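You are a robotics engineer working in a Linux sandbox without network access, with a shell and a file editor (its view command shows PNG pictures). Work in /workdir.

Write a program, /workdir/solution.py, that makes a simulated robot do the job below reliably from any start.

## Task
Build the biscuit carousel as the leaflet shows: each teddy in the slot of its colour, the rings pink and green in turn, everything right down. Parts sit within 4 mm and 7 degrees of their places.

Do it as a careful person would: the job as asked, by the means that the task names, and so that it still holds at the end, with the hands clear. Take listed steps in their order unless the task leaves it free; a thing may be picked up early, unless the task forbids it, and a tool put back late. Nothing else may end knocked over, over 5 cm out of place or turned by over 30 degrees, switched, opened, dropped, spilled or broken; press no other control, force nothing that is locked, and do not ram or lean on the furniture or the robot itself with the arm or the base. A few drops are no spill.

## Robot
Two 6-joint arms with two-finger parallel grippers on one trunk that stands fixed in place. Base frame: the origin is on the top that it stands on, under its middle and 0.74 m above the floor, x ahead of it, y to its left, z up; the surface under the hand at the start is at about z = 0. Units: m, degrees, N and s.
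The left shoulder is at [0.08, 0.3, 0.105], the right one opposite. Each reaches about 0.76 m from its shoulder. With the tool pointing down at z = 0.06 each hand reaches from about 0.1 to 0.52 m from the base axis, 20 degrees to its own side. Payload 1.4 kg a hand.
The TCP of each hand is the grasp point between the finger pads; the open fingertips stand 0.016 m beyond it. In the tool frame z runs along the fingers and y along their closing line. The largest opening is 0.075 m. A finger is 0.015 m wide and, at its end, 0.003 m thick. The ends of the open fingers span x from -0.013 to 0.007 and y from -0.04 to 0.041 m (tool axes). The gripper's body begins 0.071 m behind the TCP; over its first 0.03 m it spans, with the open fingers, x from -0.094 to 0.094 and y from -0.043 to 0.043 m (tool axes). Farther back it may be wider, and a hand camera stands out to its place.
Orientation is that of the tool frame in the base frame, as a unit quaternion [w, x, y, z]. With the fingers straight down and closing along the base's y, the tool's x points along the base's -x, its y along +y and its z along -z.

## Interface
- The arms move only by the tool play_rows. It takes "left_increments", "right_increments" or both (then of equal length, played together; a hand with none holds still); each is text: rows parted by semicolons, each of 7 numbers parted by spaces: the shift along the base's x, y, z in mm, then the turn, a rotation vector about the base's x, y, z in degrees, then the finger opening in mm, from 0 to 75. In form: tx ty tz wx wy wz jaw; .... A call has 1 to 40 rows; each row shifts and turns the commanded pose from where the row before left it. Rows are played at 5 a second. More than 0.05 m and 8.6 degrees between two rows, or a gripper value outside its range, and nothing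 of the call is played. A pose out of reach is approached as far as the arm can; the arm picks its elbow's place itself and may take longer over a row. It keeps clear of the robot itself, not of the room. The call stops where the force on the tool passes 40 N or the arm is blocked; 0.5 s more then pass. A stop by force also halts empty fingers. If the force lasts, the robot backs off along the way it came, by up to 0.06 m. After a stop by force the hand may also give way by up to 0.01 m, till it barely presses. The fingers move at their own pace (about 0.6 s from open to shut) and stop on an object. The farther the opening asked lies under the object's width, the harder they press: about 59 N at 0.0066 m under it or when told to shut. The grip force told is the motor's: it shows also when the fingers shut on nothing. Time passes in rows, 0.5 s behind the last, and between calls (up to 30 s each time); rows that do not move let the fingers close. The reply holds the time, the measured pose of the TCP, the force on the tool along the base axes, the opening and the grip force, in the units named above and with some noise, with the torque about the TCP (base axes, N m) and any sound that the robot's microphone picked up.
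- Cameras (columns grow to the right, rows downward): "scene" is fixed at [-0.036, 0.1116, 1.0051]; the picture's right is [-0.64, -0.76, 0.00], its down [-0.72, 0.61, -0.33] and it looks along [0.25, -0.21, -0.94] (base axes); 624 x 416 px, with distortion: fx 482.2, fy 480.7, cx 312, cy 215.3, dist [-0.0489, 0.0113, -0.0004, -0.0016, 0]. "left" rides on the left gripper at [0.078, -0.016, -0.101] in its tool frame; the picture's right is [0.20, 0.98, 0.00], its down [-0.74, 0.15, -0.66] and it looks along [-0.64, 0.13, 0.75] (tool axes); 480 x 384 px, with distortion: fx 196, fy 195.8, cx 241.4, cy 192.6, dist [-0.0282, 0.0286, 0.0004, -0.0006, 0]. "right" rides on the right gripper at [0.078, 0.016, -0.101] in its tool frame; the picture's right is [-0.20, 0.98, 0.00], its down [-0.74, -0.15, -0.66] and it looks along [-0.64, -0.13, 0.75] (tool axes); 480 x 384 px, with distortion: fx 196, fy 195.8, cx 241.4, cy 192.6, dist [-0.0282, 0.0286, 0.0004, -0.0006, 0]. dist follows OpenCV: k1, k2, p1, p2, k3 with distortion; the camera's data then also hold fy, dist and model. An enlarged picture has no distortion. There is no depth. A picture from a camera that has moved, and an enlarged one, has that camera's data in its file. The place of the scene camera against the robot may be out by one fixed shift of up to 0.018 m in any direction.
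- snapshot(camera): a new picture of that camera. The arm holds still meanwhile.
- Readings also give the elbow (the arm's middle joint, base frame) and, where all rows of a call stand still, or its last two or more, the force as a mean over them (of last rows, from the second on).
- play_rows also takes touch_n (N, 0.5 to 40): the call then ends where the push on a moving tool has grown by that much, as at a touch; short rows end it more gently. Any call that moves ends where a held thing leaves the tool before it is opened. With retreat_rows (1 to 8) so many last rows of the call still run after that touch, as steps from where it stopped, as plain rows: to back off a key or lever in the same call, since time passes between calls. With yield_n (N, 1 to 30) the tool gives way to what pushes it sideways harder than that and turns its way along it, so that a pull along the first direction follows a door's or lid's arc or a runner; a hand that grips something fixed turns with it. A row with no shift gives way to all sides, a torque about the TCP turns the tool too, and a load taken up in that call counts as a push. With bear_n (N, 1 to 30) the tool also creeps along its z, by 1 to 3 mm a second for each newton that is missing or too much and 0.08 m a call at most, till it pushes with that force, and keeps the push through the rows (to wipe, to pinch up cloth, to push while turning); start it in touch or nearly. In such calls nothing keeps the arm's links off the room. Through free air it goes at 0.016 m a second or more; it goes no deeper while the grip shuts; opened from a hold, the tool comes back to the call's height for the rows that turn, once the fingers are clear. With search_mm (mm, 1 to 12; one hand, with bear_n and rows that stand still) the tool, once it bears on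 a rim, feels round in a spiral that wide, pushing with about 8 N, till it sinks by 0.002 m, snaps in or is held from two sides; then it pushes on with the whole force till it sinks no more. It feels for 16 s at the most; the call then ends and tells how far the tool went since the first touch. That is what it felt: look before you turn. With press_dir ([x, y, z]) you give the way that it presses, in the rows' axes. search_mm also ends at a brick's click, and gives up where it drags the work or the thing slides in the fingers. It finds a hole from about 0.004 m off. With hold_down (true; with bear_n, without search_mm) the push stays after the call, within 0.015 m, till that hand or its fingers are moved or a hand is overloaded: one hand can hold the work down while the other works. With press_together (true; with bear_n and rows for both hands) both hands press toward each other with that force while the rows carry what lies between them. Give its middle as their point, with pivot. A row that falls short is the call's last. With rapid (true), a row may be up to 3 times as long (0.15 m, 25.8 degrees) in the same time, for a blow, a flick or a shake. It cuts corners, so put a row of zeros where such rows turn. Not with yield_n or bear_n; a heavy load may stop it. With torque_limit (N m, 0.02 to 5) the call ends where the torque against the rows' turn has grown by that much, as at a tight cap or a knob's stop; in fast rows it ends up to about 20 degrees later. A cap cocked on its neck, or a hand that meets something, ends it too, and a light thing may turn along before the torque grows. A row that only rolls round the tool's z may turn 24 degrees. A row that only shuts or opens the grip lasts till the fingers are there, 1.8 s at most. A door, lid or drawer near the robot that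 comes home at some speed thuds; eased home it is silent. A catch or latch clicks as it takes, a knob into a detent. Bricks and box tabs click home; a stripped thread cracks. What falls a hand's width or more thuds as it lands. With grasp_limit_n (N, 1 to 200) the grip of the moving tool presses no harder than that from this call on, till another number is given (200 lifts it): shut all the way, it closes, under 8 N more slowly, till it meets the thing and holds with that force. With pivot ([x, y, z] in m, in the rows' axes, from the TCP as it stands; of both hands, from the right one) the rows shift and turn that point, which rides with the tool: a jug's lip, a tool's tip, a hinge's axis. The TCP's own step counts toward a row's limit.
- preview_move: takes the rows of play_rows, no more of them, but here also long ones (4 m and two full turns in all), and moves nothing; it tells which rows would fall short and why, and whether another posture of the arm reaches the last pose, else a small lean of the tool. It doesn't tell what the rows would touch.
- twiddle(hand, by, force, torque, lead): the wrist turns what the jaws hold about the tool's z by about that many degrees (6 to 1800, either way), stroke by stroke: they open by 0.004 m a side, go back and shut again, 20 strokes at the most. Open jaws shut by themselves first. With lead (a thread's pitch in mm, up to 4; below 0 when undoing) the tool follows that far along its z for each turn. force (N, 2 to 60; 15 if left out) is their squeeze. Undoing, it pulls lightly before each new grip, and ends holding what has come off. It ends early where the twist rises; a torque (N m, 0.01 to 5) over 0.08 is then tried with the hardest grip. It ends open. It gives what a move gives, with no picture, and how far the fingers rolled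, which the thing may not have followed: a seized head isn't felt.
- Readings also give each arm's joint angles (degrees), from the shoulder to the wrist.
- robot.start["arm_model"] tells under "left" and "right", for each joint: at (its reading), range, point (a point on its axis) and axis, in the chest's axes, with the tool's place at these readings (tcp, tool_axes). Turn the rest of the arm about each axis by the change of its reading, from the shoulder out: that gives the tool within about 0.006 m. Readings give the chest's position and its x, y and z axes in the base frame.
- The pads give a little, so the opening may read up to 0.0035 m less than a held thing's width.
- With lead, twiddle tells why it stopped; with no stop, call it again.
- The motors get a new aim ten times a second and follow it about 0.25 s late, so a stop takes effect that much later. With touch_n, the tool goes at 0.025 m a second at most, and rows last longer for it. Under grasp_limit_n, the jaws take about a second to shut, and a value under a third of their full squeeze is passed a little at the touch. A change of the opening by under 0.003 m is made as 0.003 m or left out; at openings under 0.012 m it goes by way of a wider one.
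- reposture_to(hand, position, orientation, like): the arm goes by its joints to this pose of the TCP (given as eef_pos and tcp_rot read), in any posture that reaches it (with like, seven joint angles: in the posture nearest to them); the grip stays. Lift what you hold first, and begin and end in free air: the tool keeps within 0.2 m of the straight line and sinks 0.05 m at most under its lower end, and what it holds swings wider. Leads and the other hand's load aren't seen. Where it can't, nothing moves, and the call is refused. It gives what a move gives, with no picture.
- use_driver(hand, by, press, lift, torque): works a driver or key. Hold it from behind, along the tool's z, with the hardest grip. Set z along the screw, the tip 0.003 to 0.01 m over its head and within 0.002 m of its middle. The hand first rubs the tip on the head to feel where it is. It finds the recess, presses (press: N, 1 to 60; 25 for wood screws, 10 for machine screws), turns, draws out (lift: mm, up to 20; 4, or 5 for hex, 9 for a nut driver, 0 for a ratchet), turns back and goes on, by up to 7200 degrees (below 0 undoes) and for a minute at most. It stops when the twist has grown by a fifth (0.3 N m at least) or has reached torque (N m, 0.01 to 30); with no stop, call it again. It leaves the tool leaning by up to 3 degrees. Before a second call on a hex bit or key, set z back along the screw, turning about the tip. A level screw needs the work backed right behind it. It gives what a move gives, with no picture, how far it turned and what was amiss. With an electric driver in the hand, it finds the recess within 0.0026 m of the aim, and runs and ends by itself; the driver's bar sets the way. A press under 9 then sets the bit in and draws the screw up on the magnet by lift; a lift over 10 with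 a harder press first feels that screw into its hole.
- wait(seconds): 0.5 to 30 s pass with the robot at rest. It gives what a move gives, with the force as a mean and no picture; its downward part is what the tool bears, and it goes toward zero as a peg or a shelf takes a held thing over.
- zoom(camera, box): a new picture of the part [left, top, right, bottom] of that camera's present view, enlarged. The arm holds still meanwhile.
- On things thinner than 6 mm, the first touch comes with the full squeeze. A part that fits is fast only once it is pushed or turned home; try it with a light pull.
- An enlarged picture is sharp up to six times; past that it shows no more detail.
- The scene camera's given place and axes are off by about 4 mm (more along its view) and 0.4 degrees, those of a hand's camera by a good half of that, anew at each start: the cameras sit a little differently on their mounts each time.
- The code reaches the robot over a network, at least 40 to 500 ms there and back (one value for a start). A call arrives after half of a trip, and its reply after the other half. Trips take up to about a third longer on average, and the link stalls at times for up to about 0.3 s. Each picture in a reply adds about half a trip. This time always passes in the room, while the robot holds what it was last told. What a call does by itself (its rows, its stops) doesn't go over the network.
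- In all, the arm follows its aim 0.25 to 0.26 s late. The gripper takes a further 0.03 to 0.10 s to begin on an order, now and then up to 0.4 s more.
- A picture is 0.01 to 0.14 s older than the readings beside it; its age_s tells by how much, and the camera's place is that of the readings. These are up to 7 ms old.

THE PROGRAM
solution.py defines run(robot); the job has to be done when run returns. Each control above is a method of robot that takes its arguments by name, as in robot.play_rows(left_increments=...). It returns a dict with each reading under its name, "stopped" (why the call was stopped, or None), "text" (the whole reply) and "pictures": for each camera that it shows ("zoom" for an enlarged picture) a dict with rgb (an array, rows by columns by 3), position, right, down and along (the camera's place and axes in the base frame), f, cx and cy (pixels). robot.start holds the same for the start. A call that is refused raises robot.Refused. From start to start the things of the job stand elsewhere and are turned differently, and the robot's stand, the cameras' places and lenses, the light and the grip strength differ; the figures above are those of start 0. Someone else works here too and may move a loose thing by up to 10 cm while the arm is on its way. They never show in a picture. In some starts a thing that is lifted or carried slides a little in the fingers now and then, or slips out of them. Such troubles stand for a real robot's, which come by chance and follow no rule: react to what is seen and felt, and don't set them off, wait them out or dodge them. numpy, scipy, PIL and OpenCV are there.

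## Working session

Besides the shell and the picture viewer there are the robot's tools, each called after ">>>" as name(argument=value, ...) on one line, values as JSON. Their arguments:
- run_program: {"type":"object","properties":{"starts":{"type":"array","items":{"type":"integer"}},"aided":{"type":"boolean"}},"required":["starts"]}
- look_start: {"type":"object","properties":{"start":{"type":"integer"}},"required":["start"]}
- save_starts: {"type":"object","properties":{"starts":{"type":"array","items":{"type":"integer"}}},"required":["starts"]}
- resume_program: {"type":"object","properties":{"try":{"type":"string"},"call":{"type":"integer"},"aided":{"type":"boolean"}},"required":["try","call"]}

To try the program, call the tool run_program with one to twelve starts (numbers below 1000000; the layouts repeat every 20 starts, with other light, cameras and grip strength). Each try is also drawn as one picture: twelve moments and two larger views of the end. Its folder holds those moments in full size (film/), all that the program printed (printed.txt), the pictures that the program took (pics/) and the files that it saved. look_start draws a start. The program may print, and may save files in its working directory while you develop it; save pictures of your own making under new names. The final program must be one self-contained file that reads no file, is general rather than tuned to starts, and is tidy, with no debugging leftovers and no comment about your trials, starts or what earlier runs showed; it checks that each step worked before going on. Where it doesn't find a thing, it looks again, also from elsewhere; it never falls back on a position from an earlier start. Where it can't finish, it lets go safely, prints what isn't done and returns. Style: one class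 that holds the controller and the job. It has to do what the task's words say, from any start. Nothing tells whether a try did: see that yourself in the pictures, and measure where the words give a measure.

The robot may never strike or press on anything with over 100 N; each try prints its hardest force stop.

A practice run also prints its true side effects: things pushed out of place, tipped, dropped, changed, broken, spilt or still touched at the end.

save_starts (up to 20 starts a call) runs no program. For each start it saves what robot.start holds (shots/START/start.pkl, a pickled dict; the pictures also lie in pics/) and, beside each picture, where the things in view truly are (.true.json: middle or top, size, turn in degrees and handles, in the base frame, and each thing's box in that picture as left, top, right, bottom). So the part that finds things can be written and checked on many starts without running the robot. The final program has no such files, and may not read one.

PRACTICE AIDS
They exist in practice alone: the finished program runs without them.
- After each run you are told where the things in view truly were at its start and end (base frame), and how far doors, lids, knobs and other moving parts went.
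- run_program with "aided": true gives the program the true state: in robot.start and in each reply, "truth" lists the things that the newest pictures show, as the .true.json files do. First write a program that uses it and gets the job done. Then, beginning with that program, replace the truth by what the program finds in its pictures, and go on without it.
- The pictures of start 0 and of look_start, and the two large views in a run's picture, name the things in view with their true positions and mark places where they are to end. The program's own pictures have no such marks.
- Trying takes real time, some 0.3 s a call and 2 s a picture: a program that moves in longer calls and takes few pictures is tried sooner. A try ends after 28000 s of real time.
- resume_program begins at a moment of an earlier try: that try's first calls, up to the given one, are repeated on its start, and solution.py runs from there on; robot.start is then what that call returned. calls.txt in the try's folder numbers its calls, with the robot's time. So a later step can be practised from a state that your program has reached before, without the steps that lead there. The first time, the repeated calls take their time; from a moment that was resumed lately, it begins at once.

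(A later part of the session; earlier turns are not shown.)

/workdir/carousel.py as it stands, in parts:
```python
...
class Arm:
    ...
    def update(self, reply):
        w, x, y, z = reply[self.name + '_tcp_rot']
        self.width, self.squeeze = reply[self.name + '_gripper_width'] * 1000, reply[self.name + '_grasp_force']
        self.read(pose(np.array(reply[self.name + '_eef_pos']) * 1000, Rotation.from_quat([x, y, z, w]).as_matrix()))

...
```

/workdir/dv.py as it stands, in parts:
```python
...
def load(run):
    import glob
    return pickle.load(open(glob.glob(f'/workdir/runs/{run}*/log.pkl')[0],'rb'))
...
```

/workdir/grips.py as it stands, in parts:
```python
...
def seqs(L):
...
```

>>> run_program(starts=[3,6,8], aided=true)

```text
start 3: the program ran to its end; ended at 981 s after 474 calls; force stops 0; side effects: none; picture: runs/032_start3/film.png
truly, at the start (base frame, m): carousel base middle [0.301, -0.105, 0.065], turned -84.0 degrees; carousel teddy middle [0.348, 0.131, 0.042], turned -89.0 degrees; striped sugar pole middle [0.412, 0.257, 0.067], turned -89.0 degrees; meringue middle [0.22, -0.271, 0.017], turned -90.0 degrees; carousel teddy middle [0.347, 0.251, 0.042], turned -89.0 degrees; striped sugar pole middle [0.412, 0.209, 0.067], turned -89.0 degrees; meringue middle [0.22, -0.321, 0.017], turned -90.0 degrees; carousel teddy middle [0.348, 0.071, 0.042], turned -89.0 degrees; striped sugar pole middle [0.412, 0.161, 0.067], turned -89.0 degrees; carousel teddy middle [0.347, 0.191, 0.042], turned -89.0 degrees; striped sugar pole middle [0.413, 0.113, 0.067], turned -89.0 degrees; ring biscuit middle [0.291, 0.27, 0.016], turned -26.0 degrees; ring biscuit middle [0.277, 0.16, 0.016], turned -89.0 degrees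; ring biscuit middle [0.261, 0.045, 0.016], turned -7.0 degrees; ring biscuit middle [0.188, 0.207, 0.016], turned -46.0 degrees; ring biscuit middle [0.149, 0.054, 0.008], turned -37.0 degrees
truly, at the end (base frame, m): carousel base middle [0.301, -0.105, 0.065], turned -84.0 degrees; carousel teddy middle [0.348, 0.131, 0.042], turned -90.0 degrees; striped sugar pole middle [0.413, 0.257, 0.067], turned -90.0 degrees; carousel teddy middle [0.347, 0.251, 0.042], turned -90.0 degrees; striped sugar pole middle [0.413, 0.209, 0.067], turned -90.0 degrees; carousel teddy middle [0.348, 0.072, 0.042], turned -90.0 degrees; striped sugar pole middle [0.413, 0.161, 0.067], turned -90.0 degrees; meringue middle [0.221, -0.372, 0.017], turned -91.0 degrees; carousel teddy middle [0.348, 0.191, 0.042], turned -89.0 degrees; striped sugar pole middle [0.413, 0.113, 0.067], turned -90.0 degrees; meringue middle [0.22, -0.421, 0.017], turned -90.0 degrees; ring biscuit middle [0.292, 0.27, 0.016], turned -25.0 degrees; ring biscuit middle [0.278, 0.162, 0.016], turned -93.0 degrees; ring biscuit middle [0.263, 0.046, 0.016], turned -8.0 degrees; ring biscuit middle [0.187, 0.207, 0.016], turned -46.0 degrees; ring biscuit middle [0.151, 0.053, 0.008], turned -38.0 degrees
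placed 0 retries 0 real 1246

start 6: the program ran to its end; ended at 959 s after 507 calls; force stops 0; side effects: cr kiss0 broken; cr teddy3 broken; picture: runs/032_start6/film.png
truly, at the start (base frame, m): carousel base middle [0.358, -0.052, 0.065], turned -95.0 degrees; carousel teddy middle [0.401, 0.175, 0.042], turned -90.0 degrees; striped sugar pole middle [0.466, 0.301, 0.067], turned -90.0 degrees; meringue middle [0.267, -0.222, 0.017], turned -93.0 degrees; carousel teddy middle [0.401, 0.295, 0.042], turned -90.0 degrees; striped sugar pole middle [0.466, 0.253, 0.067], turned -90.0 degrees; meringue middle [0.265, -0.272, 0.017], turned -93.0 degrees; carousel teddy middle [0.401, 0.115, 0.042], turned -90.0 degrees; striped sugar pole middle [0.466, 0.205, 0.067], turned -90.0 degrees; meringue middle [0.262, -0.322, 0.017], turned -93.0 degrees; carousel teddy middle [0.401, 0.235, 0.042], turned -90.0 degrees; striped sugar pole middle [0.466, 0.157, 0.067], turned -90.0 degrees; meringue middle [0.259, -0.372, 0.017], turned -93.0 degrees; ring biscuit middle [0.331, 0.287, 0.016], turned -90.0 degrees; ring biscuit middle [0.331, 0.205, 0.016], turned -90.0 degrees; ring biscuit middle [0.333, 0.101, 0.016], turned 30.0 degrees
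truly, at the end (base frame, m): carousel base middle [0.358, -0.052, 0.065], turned -95.0 degrees; carousel teddy middle [0.401, 0.175, 0.042], turned -90.0 degrees; striped sugar pole middle [0.466, 0.302, 0.067], turned -90.0 degrees; carousel teddy middle [0.401, 0.295, 0.042], turned -90.0 degrees; striped sugar pole middle [0.466, 0.254, 0.067], turned -90.0 degrees; carousel teddy middle [0.402, 0.116, 0.042], turned -90.0 degrees; striped sugar pole middle [0.467, 0.206, 0.067], turned -90.0 degrees; meringue middle [0.26, -0.322, 0.017], turned -96.0 degrees; carousel teddy middle [0.401, 0.235, 0.042], turned -89.0 degrees; striped sugar pole middle [0.467, 0.158, 0.067], turned -90.0 degrees; meringue middle [0.259, -0.372, 0.017], turned -94.0 degrees; ring biscuit middle [0.331, 0.289, 0.016], turned -89.0 degrees; ring biscuit middle [0.332, 0.203, 0.016], turned -90.0 degrees; ring biscuit middle [0.334, 0.099, 0.016], turned 29.0 degrees; ring biscuit middle [0.268, 0.246, 0.016], turned -90.0 degrees; ring biscuit middle [0.227, 0.141, 0.013], turned 23.0 degrees
placed 0 retries 0 real 1160

start 8: the program ran to its end; ended at 693 s after 429 calls; force stops 0; side effects: none; picture: runs/032_start8/film.png
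truly, at the start (base frame, m): carousel base middle [0.349, 0.044, 0.065], turned -89.0 degrees; carousel teddy middle [0.353, 0.275, 0.042], turned -88.0 degrees; striped sugar pole middle [0.414, 0.403, 0.067], turned -88.0 degrees; meringue middle [0.223, -0.109, 0.017], turned -90.0 degrees; carousel teddy middle [0.35, 0.395, 0.042], turned -88.0 degrees; striped sugar pole middle [0.416, 0.355, 0.067], turned -88.0 degrees; meringue middle [0.223, -0.159, 0.017], turned -90.0 degrees; carousel teddy middle [0.355, 0.215, 0.042], turned -88.0 degrees; striped sugar pole middle [0.417, 0.307, 0.067], turned -88.0 degrees; meringue middle [0.223, -0.209, 0.017], turned -90.0 degrees; carousel teddy middle [0.351, 0.335, 0.042], turned -88.0 degrees; striped sugar pole middle [0.422, 0.256, 0.067], turned -88.0 degrees; ring biscuit middle [0.28, 0.385, 0.016], turned -88.0 degrees; ring biscuit middle [0.282, 0.303, 0.016], turned -88.0 degrees; ring biscuit middle [0.273, 0.197, 0.016], turned 20.0 degrees; ring biscuit middle [0.218, 0.342, 0.016], turned -88.0 degrees
truly, at the end (base frame, m): carousel base middle [0.349, 0.044, 0.065], turned -89.0 degrees; carousel teddy middle [0.353, 0.275, 0.042], turned -89.0 degrees; striped sugar pole middle [0.414, 0.403, 0.067], turned -88.0 degrees; carousel teddy middle [0.348, 0.395, 0.042], turned -88.0 degrees; striped sugar pole middle [0.415, 0.355, 0.067], turned -88.0 degrees; carousel teddy middle [0.354, 0.215, 0.042], turned -88.0 degrees; striped sugar pole middle [0.417, 0.307, 0.067], turned -88.0 degrees; carousel teddy middle [0.35, 0.335, 0.042], turned -89.0 degrees; striped sugar pole middle [0.421, 0.256, 0.067], turned -88.0 degrees; meringue middle [0.223, -0.259, 0.017], turned -90.0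 degrees; ring biscuit middle [0.279, 0.384, 0.016], turned -90.0 degrees; ring biscuit middle [0.285, 0.307, 0.016], turned -92.0 degrees; ring biscuit middle [0.275, 0.196, 0.016], turned 21.0 degrees; ring biscuit middle [0.218, 0.342, 0.016], turned -84.0 degrees; ring biscuit middle [0.22, 0.261, 0.016], turned -86.0 degrees; carousel roof middle [0.349, -0.184, 0.029], turned -90.0 degrees
placed 0 retries 0 real 944
```

```bash
cd /workdir; for s in 3 6 8; do echo "== $s"; grep -E "GRIP|^(ring|teddy|heart|meringue)" runs/032_start$s/dev.txt | cut -d']' -f2 | cut -c1-170; done
```

```text
== 3
 GRIP meringue 22.7 (3, 99, 2) 22.9/4 23.2/2 23.6/1 22.9/3 23.2/2 22.9/4 23.2/2 22.9/4 22.6/4 23.2/2
meringue list index out of range
meringue list index out of range
meringue list index out of range
 GRIP ring 42 (13, 99, 7) 39.1/5 38.9/9 38.9/11 38.7/11 38.7/10 38.7/11 38.7/11 38.7/11 38.7/11 38.7/11
 GRIP ring 42 (4, 99, 7) 41.7/7 41.5/7 41.5/7 41.5/7 41.5/7 41.5/7 41.5/7 41.5/8 41.3/10 41.3/11
 GRIP ring 42 (4, 99, 12) 39.1/11 39.1/11 39.1/11 39.0/12 39.3/11 39.3/11 39.1/12 39.1/11 39.1/10 39.0/12
 GRIP ring 42 (4, 5, 5) 40.5/8 40.6/7 40.6/7 40.5/7 40.5/7 40.4/8 40.5/6 40.4/7 39.8/21 40.2/8
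 GRIP ring 42 (13, 99, 3) 41.8/7 41.8/7 41.8/7 41.8/7 41.8/7 41.8/7 41.1/19 41.4/21 41.4/21 41.8/7
 GRIP teddy 10 (13, 99, 10) 9.5/21 9.3/45 8.3/50 7.3/39 7.8/7 7.5/24 7.3/29 7.0/42 7.6/8 7.5/12
 GRIP teddy 10 (4, 99, 10) 8.5/23 8.9/9 7.9/27 8.3/13 8.3/10 8.3/10 8.3/10 8.3/9 8.3/9 8.1/20
 GRIP teddy 10 (4, 99, 6) 8.9/26 8.3/29 8.4/22 8.4/20 8.4/20 8.4/20 8.4/20 8.4/20 8.4/20 8.4/20
 GRIP teddy 10 (13, 99, 15) 9.5/15 9.5/14 9.0/21 9.2/16 9.2/16 9.2/16 9.2/16 9.2/16 9.2/12 8.1/28
 GRIP heart 8.5 (4, 99, 8) 7.8/27 7.8/26 7.9/22 6.7/35 7.0/22 6.6/36 6.9/24 7.0/19 6.5/37 6.6/27
== 6
 GRIP meringue 22.7 (3, 99, 2) 17.1/1
 GRIP meringue 22.7 (3, 1.2, 3) 22.8/4 22.6/5 23.1/3 22.8/4 22.6/5 22.5/5 22.9/2 21.1/6! 20.4/7 21.5/0
 GRIP meringue 22.7 (13, 0.7, 200) 22.3/0 22.3/0 22.3/0 22.3/0 22.3/0 22.3/0 22.3/0 22.3/0 22.3/0 22.3/0
meringue list index out of range
 GRIP ring 42 (13, 99, 7) 40.4/8 40.4/7 40.5/6 40.2/8 40.4/6 40.4/6 40.4/6 40.4/6 40.4/6 40.4/6
 GRIP ring 42 (4, 99, 7) 41.7/7 41.8/7 41.8/8 41.8/8 41.8/8 41.8/8 41.8/7 41.8/8 41.8/8 41.8/8
 GRIP ring 42 (4, 99, 12) 40.0/12 40.4/8 40.0/12 40.4/8 40.0/11 40.0/13 40.4/8 40.0/12 40.4/8 40.0/12
 GRIP ring 42 (4, 5, 5) 41.8/7 41.3/17 41.5/8 42.3/3 41.7/7 41.7/8 41.7/7 41.7/7 41.1/17 41.7/7
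 GRIP ring 42 (13, 99, 3) 42.4/3 41.8/6 41.8/8 41.1/21 40.9/20 41.5/23 41.8/8 42.4/3 41.8/8 41.3/21
 GRIP teddy 10 (13, 99, 10) 8.5/28 7.9/34 8.1/24 8.3/23 8.3/23 8.3/22 8.3/23 8.3/23 8.3/23 8.3/23
 GRIP teddy 10 (4, 99, 10) 8.5/28 8.5/21 7.8/33 7.9/28 7.9/28 7.9/26 7.9/26 7.5/56 6.0/48 6.1/14
 GRIP teddy 10 (4, 99, 6) 8.9/27 8.7/29 8.3/33 8.4/24 8.5/22 8.5/22 8.5/21 8.5/21 8.5/21 8.5/20
 GRIP teddy 10 (13, 99, 15) 9.6/15 9.5/21 9.5/16 9.2/24 9.3/17 9.5/16 9.5/16 9.5/15 9.5/15 8.5/30
 GRIP heart 8.5 (4, 99, 8) 7.8/32 7.3/31 7.0/34 7.0/33 6.7/37 6.9/24 6.5/40 6.5/30 6.6/25 6.6/25
== 8
meringue list index out of range
meringue list index out of range
meringue list index out of range
meringue list index out of range
 GRIP ring 42 (13, 99, 7) 41.8/7 41.8/7 41.8/7 41.6/10 41.4/11 41.6/7 41.4/10 41.4/10 41.4/9 41.4/10
 GRIP ring 42 (4, 99, 7) 40.5/8 40.7/5 40.3/9 40.5/7 40.1/9 40.5/6 40.5/5 40.5/6 40.3/8 40.1/10
 GRIP ring 42 (4, 99, 12) 39.9/11 39.7/12 39.7/12 39.7/12 39.7/12 39.7/12 39.5/12 39.5/11 39.5/12 39.5/12
 GRIP ring 42 (4, 5, 5) 40.1/6 40.1/6 39.5/20 39.5/20 39.9/7 39.7/5 39.5/6 39.5/7 39.3/9 38.6/18
 GRIP ring 42 (13, 99, 3) 40.9/6 40.9/6 41.2/4 40.9/5 40.7/6 40.7/6 40.7/6 40.5/6 40.5/5 40.5/5
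 GRIP teddy 10 (13, 99, 10) 9.0/29 9.0/44 8.6/28 8.8/18 8.8/17 8.6/27 8.6/31 8.8/19 8.6/9 8.0/36
 GRIP teddy 10 (4, 99, 10) 9.5/19 9.7/13 9.5/22 9.5/23 9.5/24 9.2/8 9.0/14 8.8/24 9.0/17 8.8/10
 GRIP teddy 10 (4, 99, 6) 8.8/25 8.4/28 8.6/19 8.4/30 8.4/20 8.4/18 8.4/18 8.4/18 8.6/9 8.4/28
 GRIP teddy 10 (13, 99, 15) 9.7/12 9.5/18 8.8/28 8.2/32 7.6/36 8.0/14 8.0/10 8.0/11 8.0/10 8.0/11
 GRIP heart 31 (4, 99, 8) 32.8/9 33.0/6 33.2/6 33.2/5 33.2/5 33.2/5 33.2/5 33.2/4 33.2/6 33.2/5
```

```bash
cd /workdir; export OMP_NUM_THREADS=1 OPENBLAS_NUM_THREADS=1
python3 - <<'E'
import dv,grips
for s in (5,8):
    L=dv.load('031_start%d'%s)
    for c in grips.seqs(L):
        if 22<c[0][2]<25: print(s,c[0][0],c[0][1][0],' '.join('%.1f>%.1f/%.1f%s'%(x[2],x[3],x[4],'S'*x[5]) for x in c))
E
for s in 3 8; do grep stock runs/032_start$s/dev.txt | grep -o "[NO ]*meringue[^;]*;" | tr '\n' ' '; echo; done; sed -n '/^\[674/,$p' runs/031_start8/dev.txt | grep -vE "^     |above|checkpoint" | cut -c1-200 | head -50
```

```text
5 956 r 23.5>23.5/0.1 23.1>22.7/1.5 22.6>22.9/1.1 22.1>22.2/4.1
8 688 l 23.5>23.1/0.2 23.1>23.1/0.0 22.6>23.1/0.3 22.1>22.5/1.7 21.7>22.1/3.8
8 816 l 23.5>23.1/0.1 23.1>23.1/0.0 22.6>23.1/0.0 22.1>22.5/1.9 21.7>22.1/0.0 21.2>21.0/0.0 20.8>21.0/0.0 20.4>19.9/0.1 19.9>19.9/0.0 19.4>18.9/0.1 19.0>18.9/0.1 18.6>18.9/0.1 18.1>18.1/0.0 17.6>17.8/0.1 17.2>17.4/2.7 16.8>17.2/4.1
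8 1216 r 23.5>23.9/0.1 23.1>23.1/2.5 22.6>22.9/3.6
 NO meringue 0.83 0.45 [590. -58.] e427;  NO meringue 0.83 0.45 [590. -57.] e428;  NO meringue 0.64 0.43 [400.  43.] e361;  meringue 0.95 0.79 [ 223. -372.] e3;  NO meringue 0.78 0.61 [ 223. -421.] e3;  NO meringue 0.63 0.41 [424. 280.] e587;  NO meringue 0.6 0.37 [249.  90.] e362;  NO meringue 0.59 0.35 [196.  49.] e321;  NO meringue 0.78 0.4 [265. 543.] e816;  NO meringue 0.59 0.33 [441. 164.] e488;  NO meringue 0.77 0.62 [ 221. -271.] e1;  NO meringue 0.72 0.59 [  49. -379.] e171;  NO meringue 0.72 0.66 [ 221. -322.] e2;  NO meringue 0.65 0.63 [ 219. -411.] e10;  NO meringue 0.61 0.44 [  51. -380.] e170;  NO meringue 0.57 0.31 [  93. -351.] e128;  NO meringue 0.71 0.48 [ 14. 379.] e682;  NO meringue 0.69 0.59 [ 42. 369.] e664;  NO meringue 0.6 0.15 [292. 417.] e692;  NO meringue 0.58 0.38 [ 26. 340.] e641;  NO meringue 0.84 0.41 [588. -56.] e426;  NO meringue 0.64 0.42 [399.  43.] e361;  NO meringue 0.85 0.64 [ 223. -421.] e3;  NO meringue 0.63 0.47 [423. 279.] e586; 
 NO meringue 0.59 0.44 [593.  99.] e425;  NO meringue 0.62 0.35 [202. 186.] e295;  NO meringue 0.61 0.27 [298. 269.] e385;  NO meringue 0.58 0.38 [ 44. 283.] e431;  NO meringue 0.58 0.5 [ 36. 326.] e473;  NO meringue 0.73 0.63 [302. 414.] e529;  NO meringue 0.81 0.5 [ 224. -212.] e3;  NO meringue 0.77 0.67 [ 226. -160.] e3;  NO meringue 0.66 0.63 [ 225. -110.] e2;  NO meringue 0.6 0.4 [32. 49.] e248;  NO meringue 0.61 0.43 [592.  99.] e423;  NO meringue 0.6 0.42 [592.  99.] e423;  NO meringue 0.58 0.42 [530. 107.] e376; 
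[674 t1074]  sight v233 roof 0.91/396 0.70/50; part [-1.3  0.4 -2.5 -0.1  0.2  1. ] base [-1.8  0.1 -1.9 -0.3  0.6  0.3] 
[674 t1074]  INSPECT [1.1 0.9]
[674 t1074] PLAN pale meringue left cost 14 tilt 35 width 22 short 0 posts 1
[680 t1092]  locate v235 meringue like 0.86 [ 217.1 -158.4   15.5] moved [-8.3  1.9 -1.6 -0.1  0.1  0. ] TRUE [ 223. -159.   17.] yaw -90.0 tilt 0
[682 t1094]  locate v236 meringue like 0.82 [ 220.8 -155.3   16.4] moved [ 3.8  3.2  0.9 -0.  -0.1  0. ] TRUE [ 223. -159.   17.] yaw -90.0 tilt 0
[685 t1098]  locate v237 meringue like 0.59 [ 221.4 -157.3   10.8] moved [ 0.6 -1.9 -5.5  0.3  0.1 -0. ] TRUE [ 223. -159.   17.] yaw -90.0 tilt 0
[692 t1107]  held width 22.1 force 3.8 steps 6
[697 t1117]  sight v238 meringue 0.29/126 0.92/250; part [ 2.5  1.5  3.5  0.1 -0.  -0.2] base [-2.6  1.3 -2.3  0.2  0.5  1. ] TRUE [392.   2. 157.] yaw -61.0 tilt 0
[700 t1119]  sight v240 meringue 0.34/113 0.92/256; 0.32/128 0.90/257; part [-1.   0.1 -2.3  0.1 -0.1 -0. ] base [-3.5  0.7 -3.   0.3  0.7  0.8] TRUE [391.   1. 151.] yaw -59.0 tilt 1
[709 t1128]  sight v242 meringue 0.70/23 0.92/265; 0.10/15 0.91/256; part [-2.1 -1.  -0.2  0.1  0.1  0. ] base [-3.2  1.1 -3.   0.3  0.6 -0.4] TRUE [389.   0. 128.] yaw -60.0 tilt 1
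[713 t1131] MOVEBASE [-3.   0.5 -2.9  0.3  0.7 -3.7] TRUE [347.  43.  65.] yaw -89.0 tilt 0
[713 t1131]  sight v244 meringue 0.60/135 0.92/254; part [-4.8 -2.6 -2.4 -0.1 -0.  -0. ] base [ 0.   0.  -2.9  0.3  0.7 -0. ] TRUE [387.  -1. 129.] yaw -60.0 tilt 0
[713 t1131]  INSPECT [1.4 0.8]
[716 t1136] stock v246 NO meringue 0.61 0.42 [531. 108.] e213;
[718 t1140] stock v248
[721 t1148] stock v249
[725 t1151] stock v250 NO meringue 0.58 0.34 [201. 188.] e288; NO meringue 0.57 0.24 [297. 280.] e316;
[728 t1154] stock v253 NO meringue 0.76 0.62 [303. 416.] e440;
[732 t1158] stock v255 NO meringue 0.79 0.51 [ 223. -212.] e4; NO meringue 0.69 0.65 [ 226. -110.] e4;
[734 t1165] stock v258
[738 t1169] stock v259 NO meringue 0.65 0.4 [545. 106.] e221; NO meringue 0.62 0.4 [544. 107.] e221;
[740 t1173] stock v262
[744 t1181] stock v263 NO meringue 0.59 0.19 [410. 416.] e433;
[749 t1184] stock v265 NO meringue 0.6 0.46 [ 34. 329.] e477; NO meringue 0.6 0.33 [200. 188.] e289; NO meringue 0.58 0.45 [ 36. 255.] e409;
[752 t1188] stock v269 NO meringue 0.59 0.4 [302. 416.] e440;
[756 t1191] stock v271 NO meringue 0.81 0.56 [ 224. -212.] e3; NO meringue 0.79 0.62 [ 225. -110.] e2;
[758 t1198] stock v274
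[762 t1201] stock v275 NO meringue 0.62 0.34 [548. 105.] e223; NO meringue 0.59 0.38 [548. 105.] e223;
[764 t1206] stock v278
[767 t1214] stock v279
[773 t1217] stock v280 NO meringue 0.6 0.53 [ 34. 329.] e477; NO meringue 0.59 0.34 [200. 188.] e289; NO meringue 0.58 0.39 [ 38. 295.] e445; NO meringue 0.57 0.22 [251. 190.] e260;
[776 t1220] stock v285 NO meringue 0.69 0.48 [299. 413.] e438;
[780 t1224] stock v287 NO meringue 0.81 0.6 [ 224. -110.] e2; NO meringue 0.8 0.52 [ 223. -212.] e4;
[782 t1231] stock v290
Trying again: no arm can bring a pale meringue to its seat.
[782 t1231] RECOVER [('left', 'None', 0.1, 35.9), ('right', 'None', 0.2, 75.0)]
[789 t1240] stock v291 NO meringue 0.68 0.45 [592.  98.] e254;
[791 t1244] stock v293
[794 t1252] stock v294
[797 t1255] stock v295 NO meringue 0.64 0.16 [253. 228.] e288;
[800 t1258] stock v297 NO meringue 0.63 0.41 [299. 413.] e438;
[804 t1262] stock v299 NO meringue 0.87 0.52 [ 224. -212.] e4; meringue 0.72 0.7 [ 228. -110.] e5;
[804 t1262] PLAN pale meringue left cost 15 tilt 24 width 22 short 0 posts 1
[808 t1277]  locate v302 meringue like 0.72 [ 221.5 -107.3   16.5] moved [-6.   2.5  0.6  0.  -0.2  0. ] TRUE [ 223. -109.   17.] yaw -90.0 tilt 0
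[810 t1280]  locate v303 meringue like 0.72 [ 220.5 -106.    18.4] moved [-1.   1.3  2.   0.1 -0.2  0. ] TRUE [ 223. -109.   17.] yaw -90.0 tilt 0
[813 t1283]  locate v304 meringue like 0.51 [ 221.2 -106.6   15.9] moved [ 0.6 -0.6 -2.5 -0.2  0.4 -0. ] TRUE [ 223. -109.   17.] yaw -90.0 tilt 0
[831 t1312]  held width 17.2 force 4.1 steps 17
[835 t1321]  sight v305 meringue 0.59/82 0.88/279; part [-2.9  3.5  4.   0.  -0.1 -0. ] base [ 0.6 -2.4 -1.7 -0.1  0.4  0. ] TRUE [395.  83. 155.] yaw -4.0 tilt 0
[838 t1323]  sight v307 meringue 0.61/90 0.93/297; part [ 0.6  0.1  0.1  0.  -0.1 -0. ] base [ 0.8 -1.6 -1.6 -0.   0.4  0.1] TRUE [390.  78. 143.] yaw -4.0 tilt 1
[844 t1328]  sight v309 meringue 0.63/92 0.91/279; part [ 0.1  0.5  0.4  0.1 -0.1  0. ] base [ 0.6 -1.8 -1.6 -0.   0.5 -2.2] TRUE [392.  79. 134.] yaw -4.0 tilt 1
```

```bash
cd /workdir; cat > solution.py <<'E'
import numpy as np
def run(robot):
    st={}
    def go(ws,dz=0,**k):
        t=st.get('t',0); r=robot.play_rows(right_increments=';'.join('0 0 %s 0 0 0 %.2f'%(dz,w) for w in ws),**k)
        st.update(w=r['right_gripper_width']*1000,t=r['time_s']); st['dt']=st['t']-t; return st['w']
    out=open('dev.txt','w')
    for name,dz,k in (('still',0,{}),('moving',0.05,{}),('limit3',0,dict(grasp_limit_n=3))):
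        print(name,file=out)
        for d in (0.5,1,1.4,1.8,2.2,2.6,3,3.4,3.8,4.2,4.6,5,5.5,6,7,8,10,13):
            res=[]
            for rep in range(4):
                w0=go([30+0.37*rep],grasp_limit_n=200) if st.get('w',75)>36 or st['w']<26 else go([38,30+0.37*rep],grasp_limit_n=200)
                w=go([w0-d],dz,**k); dt=st['dt']; res.append('%.1f(%.2f) %+.1f t%.1f'%(w0,30+0.37*rep,w-(w0-d),dt))
            print('d',d,' | '.join(res),file=out)
    print('ramp',file=out)
    for n in (5,10,20):
        for d in (2,3,4,5):
            w0=go([38,30],grasp_limit_n=200); w=go(np.linspace(w0,w0-d,n+1)[1:]); print(n,d,'%.1f %+.1f t%.1f'%(w0,w-(w0-d),st['dt']),end=' | ',file=out)
        print(file=out)
    print('noise',[round(robot.wait(seconds=0.5)['right_gripper_width']*1000,1) for _ in range(8)],file=out)
E
```

```text
(no output)
```

>>> run_program(starts=[6], aided=true)

```text
start 6: the program ran to its end; ended at 645 s after 464 calls; force stops 0; side effects: none; picture: runs/033_start6/film.png
truly, at the start (base frame, m): carousel base middle [0.358, -0.052, 0.065], turned -95.0 degrees; carousel teddy middle [0.401, 0.175, 0.042], turned -90.0 degrees; striped sugar pole middle [0.466, 0.301, 0.067], turned -90.0 degrees; meringue middle [0.267, -0.222, 0.017], turned -93.0 degrees; carousel teddy middle [0.401, 0.295, 0.042], turned -90.0 degrees; striped sugar pole middle [0.466, 0.253, 0.067], turned -90.0 degrees; meringue middle [0.265, -0.272, 0.017], turned -93.0 degrees; carousel teddy middle [0.401, 0.115, 0.042], turned -90.0 degrees; striped sugar pole middle [0.466, 0.205, 0.067], turned -90.0 degrees; meringue middle [0.262, -0.322, 0.017], turned -93.0 degrees; carousel teddy middle [0.401, 0.235, 0.042], turned -90.0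 degrees; striped sugar pole middle [0.466, 0.157, 0.067], turned -90.0 degrees; meringue middle [0.259, -0.372, 0.017], turned -93.0 degrees; ring biscuit middle [0.331, 0.287, 0.016], turned -90.0 degrees; ring biscuit middle [0.331, 0.205, 0.016], turned -90.0 degrees; ring biscuit middle [0.333, 0.101, 0.016], turned 30.0 degrees
truly, at the end (base frame, m): carousel base middle [0.358, -0.052, 0.065], turned -95.0 degrees; carousel teddy middle [0.401, 0.175, 0.042], turned -90.0 degrees; striped sugar pole middle [0.466, 0.301, 0.067], turned -90.0 degrees; meringue middle [0.267, -0.222, 0.017], turned -93.0 degrees; carousel teddy middle [0.401, 0.295, 0.042], turned -90.0 degrees; striped sugar pole middle [0.466, 0.253, 0.067], turned -90.0 degrees; meringue middle [0.265, -0.272, 0.017], turned -93.0 degrees; carousel teddy middle [0.401, 0.115, 0.042], turned -90.0 degrees; striped sugar pole middle [0.466, 0.205, 0.067], turned -90.0 degrees; meringue middle [0.262, -0.322, 0.017], turned -93.0 degrees; carousel teddy middle [0.401, 0.235, 0.042], turned -90.0 degrees; striped sugar pole middle [0.466, 0.157, 0.067], turned -90.0 degrees; meringue middle [0.259, -0.372, 0.017], turned -93.0 degrees; ring biscuit middle [0.331, 0.287, 0.016], turned -90.0 degrees; ring biscuit middle [0.331, 0.205, 0.016], turned -90.0 degrees; ring biscuit middle [0.333, 0.101, 0.016], turned 30.0 degrees
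```

```bash
cd /workdir; cat runs/033_start6/dev.txt | sed 's/([0-9.]*)//g'
```

```text
still
d 0.5 30.4 +0.5 t1.1 | 30.4 +0.5 t1.0 | 30.4 +0.5 t1.0 | 31.3 +0.5 t1.0
d 1 30.4 +1.0 t1.0 | 30.3 +1.0 t1.0 | 30.3 +1.0 t1.0 | 31.3 +1.0 t1.1
d 1.4 30.3 +1.4 t1.1 | 30.1 +1.4 t1.1 | 31.0 +1.4 t1.0 | 31.0 +1.4 t1.1
d 1.8 30.1 -1.2 t1.5 | 30.1 -1.2 t1.6 | 31.0 -1.1 t1.1 | 31.0 -1.1 t1.6
d 2.2 30.1 -0.8 t1.0 | 30.1 -0.8 t1.0 | 31.0 -0.7 t1.0 | 31.0 -0.7 t1.5
d 2.6 30.1 -0.4 t1.1 | 30.1 -0.4 t1.5 | 31.0 -0.3 t1.0 | 31.0 -0.3 t1.6
d 3 30.1 +0.0 t1.5 | 30.9 +0.0 t1.5 | 30.9 +0.0 t1.5 | 30.9 +0.0 t1.0
d 3.4 29.8 +0.4 t1.6 | 30.6 +0.4 t1.6 | 30.6 +0.4 t1.6 | 31.6 +0.4 t1.5
d 3.8 29.5 -0.1 t1.0 | 30.6 -0.2 t1.6 | 30.6 -0.2 t1.0 | 31.6 -0.2 t1.6
d 4.2 29.5 +0.3 t1.2 | 30.6 +0.2 t1.0 | 30.6 +0.2 t1.1 | 31.6 +0.2 t1.2
d 4.6 29.5 -0.3 t1.2 | 30.6 -0.4 t1.2 | 30.6 -0.4 t1.2 | 31.6 -0.4 t1.3
d 5 29.5 +0.1 t1.0 | 30.6 +0.0 t1.1 | 30.6 +0.0 t1.3 | 31.6 -0.0 t1.0
d 5.5 29.5 -0.4 t1.2 | 30.6 +0.5 t1.2 | 30.6 +0.5 t1.2 | 31.6 -0.5 t1.2
d 6 29.5 +0.1 t1.0 | 30.6 +0.0 t1.3 | 30.6 +0.0 t1.1 | 31.6 +0.0 t1.2
d 7 29.5 +0.1 t1.3 | 30.6 +0.0 t1.0 | 30.6 +0.0 t1.2 | 31.6 +0.0 t1.3
d 8 29.5 +0.1 t1.3 | 30.6 +0.0 t1.2 | 30.6 +0.0 t1.2 | 31.6 -0.0 t1.3
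d 10 29.5 +0.1 t1.5 | 30.6 +0.0 t1.3 | 30.6 +0.0 t1.2 | 31.6 +0.0 t1.3
d 13 29.5 +0.1 t1.2 | 30.6 -0.1 t1.2 | 30.6 -0.1 t1.2 | 31.6 -0.0 t1.2
moving
d 0.5 29.5 +0.5 t1.0 | 30.6 +0.5 t1.1 | 30.6 +0.5 t1.1 | 31.6 +0.5 t1.0
d 1 29.5 +1.0 t1.0 | 30.6 +1.0 t1.0 | 30.6 +1.0 t1.0 | 31.6 +1.0 t1.0
d 1.4 29.5 +1.4 t1.1 | 30.6 +1.4 t1.1 | 30.6 +1.4 t1.0 | 31.6 +1.4 t1.0
d 1.8 29.5 -1.1 t1.1 | 30.6 +1.8 t1.0 | 30.4 -1.2 t1.6 | 31.5 -1.2 t1.0
d 2.2 29.5 -0.7 t1.0 | 30.4 -0.8 t1.6 | 30.4 -0.8 t1.6 | 31.5 -0.8 t1.1
d 2.6 30.4 -0.4 t1.5 | 30.1 -0.4 t1.5 | 31.0 -0.3 t1.6 | 31.0 -0.3 t1.5
d 3 30.0 +0.0 t1.0 | 30.0 +0.0 t1.1 | 31.0 +0.1 t1.6 | 30.9 +0.0 t1.5
d 3.4 29.8 +0.4 t1.0 | 29.8 +0.4 t1.5 | 30.9 +0.4 t1.6 | 30.9 +0.4 t1.1
d 3.8 29.8 +0.0 t1.6 | 29.8 +0.0 t1.5 | 30.9 -0.3 t1.0 | 30.9 -0.3 t1.1
d 4.2 29.8 +0.4 t1.2 | 29.8 +0.4 t1.1 | 30.9 +0.1 t1.2 | 30.9 +0.1 t1.3
d 4.6 29.8 -0.3 t1.1 | 29.8 -0.3 t1.1 | 30.9 -0.3 t1.1 | 30.9 -0.3 t1.1
d 5 29.8 +0.1 t1.2 | 29.8 +0.1 t1.0 | 30.9 +0.1 t1.3 | 30.9 +0.1 t1.3
d 5.5 29.5 -0.4 t1.0 | 30.4 -0.5 t1.3 | 30.4 -0.5 t1.4 | 31.5 -0.5 t1.0
d 6 29.5 +0.1 t1.3 | 30.4 +0.0 t1.2 | 30.4 +0.0 t1.0 | 31.5 +0.0 t1.0
d 7 29.5 +0.0 t1.1 | 30.4 +0.2 t1.2 | 30.4 +0.2 t1.2 | 31.5 -0.1 t1.2
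d 8 29.5 +0.0 t1.2 | 30.4 +0.1 t1.1 | 30.4 +0.1 t1.3 | 31.5 +0.1 t1.3
d 10 29.5 +0.0 t1.2 | 30.4 +0.2 t1.2 | 30.4 +0.2 t1.2 | 31.5 +0.0 t1.3
d 13 29.5 +0.0 t1.3 | 30.4 +0.1 t1.2 | 30.4 +0.1 t1.2 | 31.5 -0.1 t1.3
limit3
d 0.5 29.5 +0.5 t1.0 | 30.4 +0.5 t1.0 | 30.4 +0.5 t1.0 | 31.5 +0.5 t1.1
d 1 29.5 -1.9 t1.1 | 30.4 +0.1 t1.5 | 30.4 -2.0 t1.6 | 31.0 +0.1 t1.5
d 1.4 30.1 +0.4 t1.5 | 30.1 -1.6 t1.0 | 31.0 +0.5 t1.6 | 31.0 +0.5 t1.5
d 1.8 30.1 -1.2 t1.5 | 30.1 -1.2 t1.6 | 30.7 -2.1 t1.1 | 30.7 +0.9 t1.6
d 2.2 29.8 -0.8 t1.0 | 30.7 -0.7 t1.0 | 30.7 -1.7 t1.6 | 30.7 -1.7 t1.6
d 2.6 29.8 -1.4 t1.6 | 30.7 -1.3 t1.1 | 30.7 -1.3 t1.1 | 30.7 -1.3 t1.6
d 3 29.8 +0.0 t1.5 | 30.7 +0.1 t1.5 | 30.7 -0.9 t1.6 | 30.7 -0.9 t1.0
d 3.4 29.8 +0.4 t1.0 | 30.7 +0.5 t1.6 | 30.7 -0.5 t1.0 | 30.7 -0.5 t1.6
d 3.8 29.8 -0.2 t1.1 | 30.7 +0.9 t1.1 | 30.4 -0.2 t1.6 | 31.3 -0.1 t1.5
d 4.2 30.4 +0.2 t1.0 | 30.4 +0.2 t1.2 | 30.4 +0.2 t1.2 | 31.3 +0.3 t1.1
d 4.6 30.4 +0.6 t1.2 | 30.4 -1.4 t1.0 | 30.4 +0.6 t1.3 | 31.3 -1.4 t1.3
d 5 30.4 -1.0 t1.3 | 30.4 +1.0 t1.2 | 30.4 -1.0 t1.0 | 31.5 -2.1 t1.3
d 5.5 30.4 -1.3 t1.2 | 30.4 -1.3 t1.3 | 30.4 -1.3 t1.3 | 31.5 -1.6 t1.0
d 6 30.4 -0.8 t1.0 | 30.4 -0.8 t1.2 | 30.4 -0.8 t1.3 | 31.5 -1.1 t1.2
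d 7 30.4 +0.2 t1.2 | 30.4 +0.2 t1.2 | 30.4 +0.2 t1.4 | 31.5 -0.1 t1.2
d 8 29.5 -2.0 t1.5 | 29.8 -1.9 t1.5 | 30.9 -1.0 t1.4 | 30.9 +0.9 t1.6
d 10 29.8 +0.1 t1.4 | 29.8 +0.1 t1.4 | 30.9 -0.1 t1.4 | 30.9 -0.1 t1.5
d 13 29.8 +0.1 t1.6 | 29.8 +0.1 t1.6 | 30.9 -0.1 t1.6 | 30.9 +1.0 t1.5
ramp
5 2 29.8 -1.0 t1.9 | 5 3 29.8 +0.0 t1.8 | 5 4 29.8 +1.0 t1.8 | 5 5 29.8 -1.0 t1.8 | 
10 2 29.8 -1.0 t2.9 | 10 3 29.8 +0.0 t2.9 | 10 4 29.8 +1.0 t2.9 | 10 5 29.8 -1.0 t3.4 | 
20 2 29.8 -1.0 t4.9 | 20 3 29.8 +0.0 t4.8 | 20 4 29.8 +1.0 t4.8 | 20 5 29.7 +2.0 t4.9 | 
noise [26.7, 26.7, 26.7, 26.7, 26.7, 26.7, 26.7, 26.7]
```

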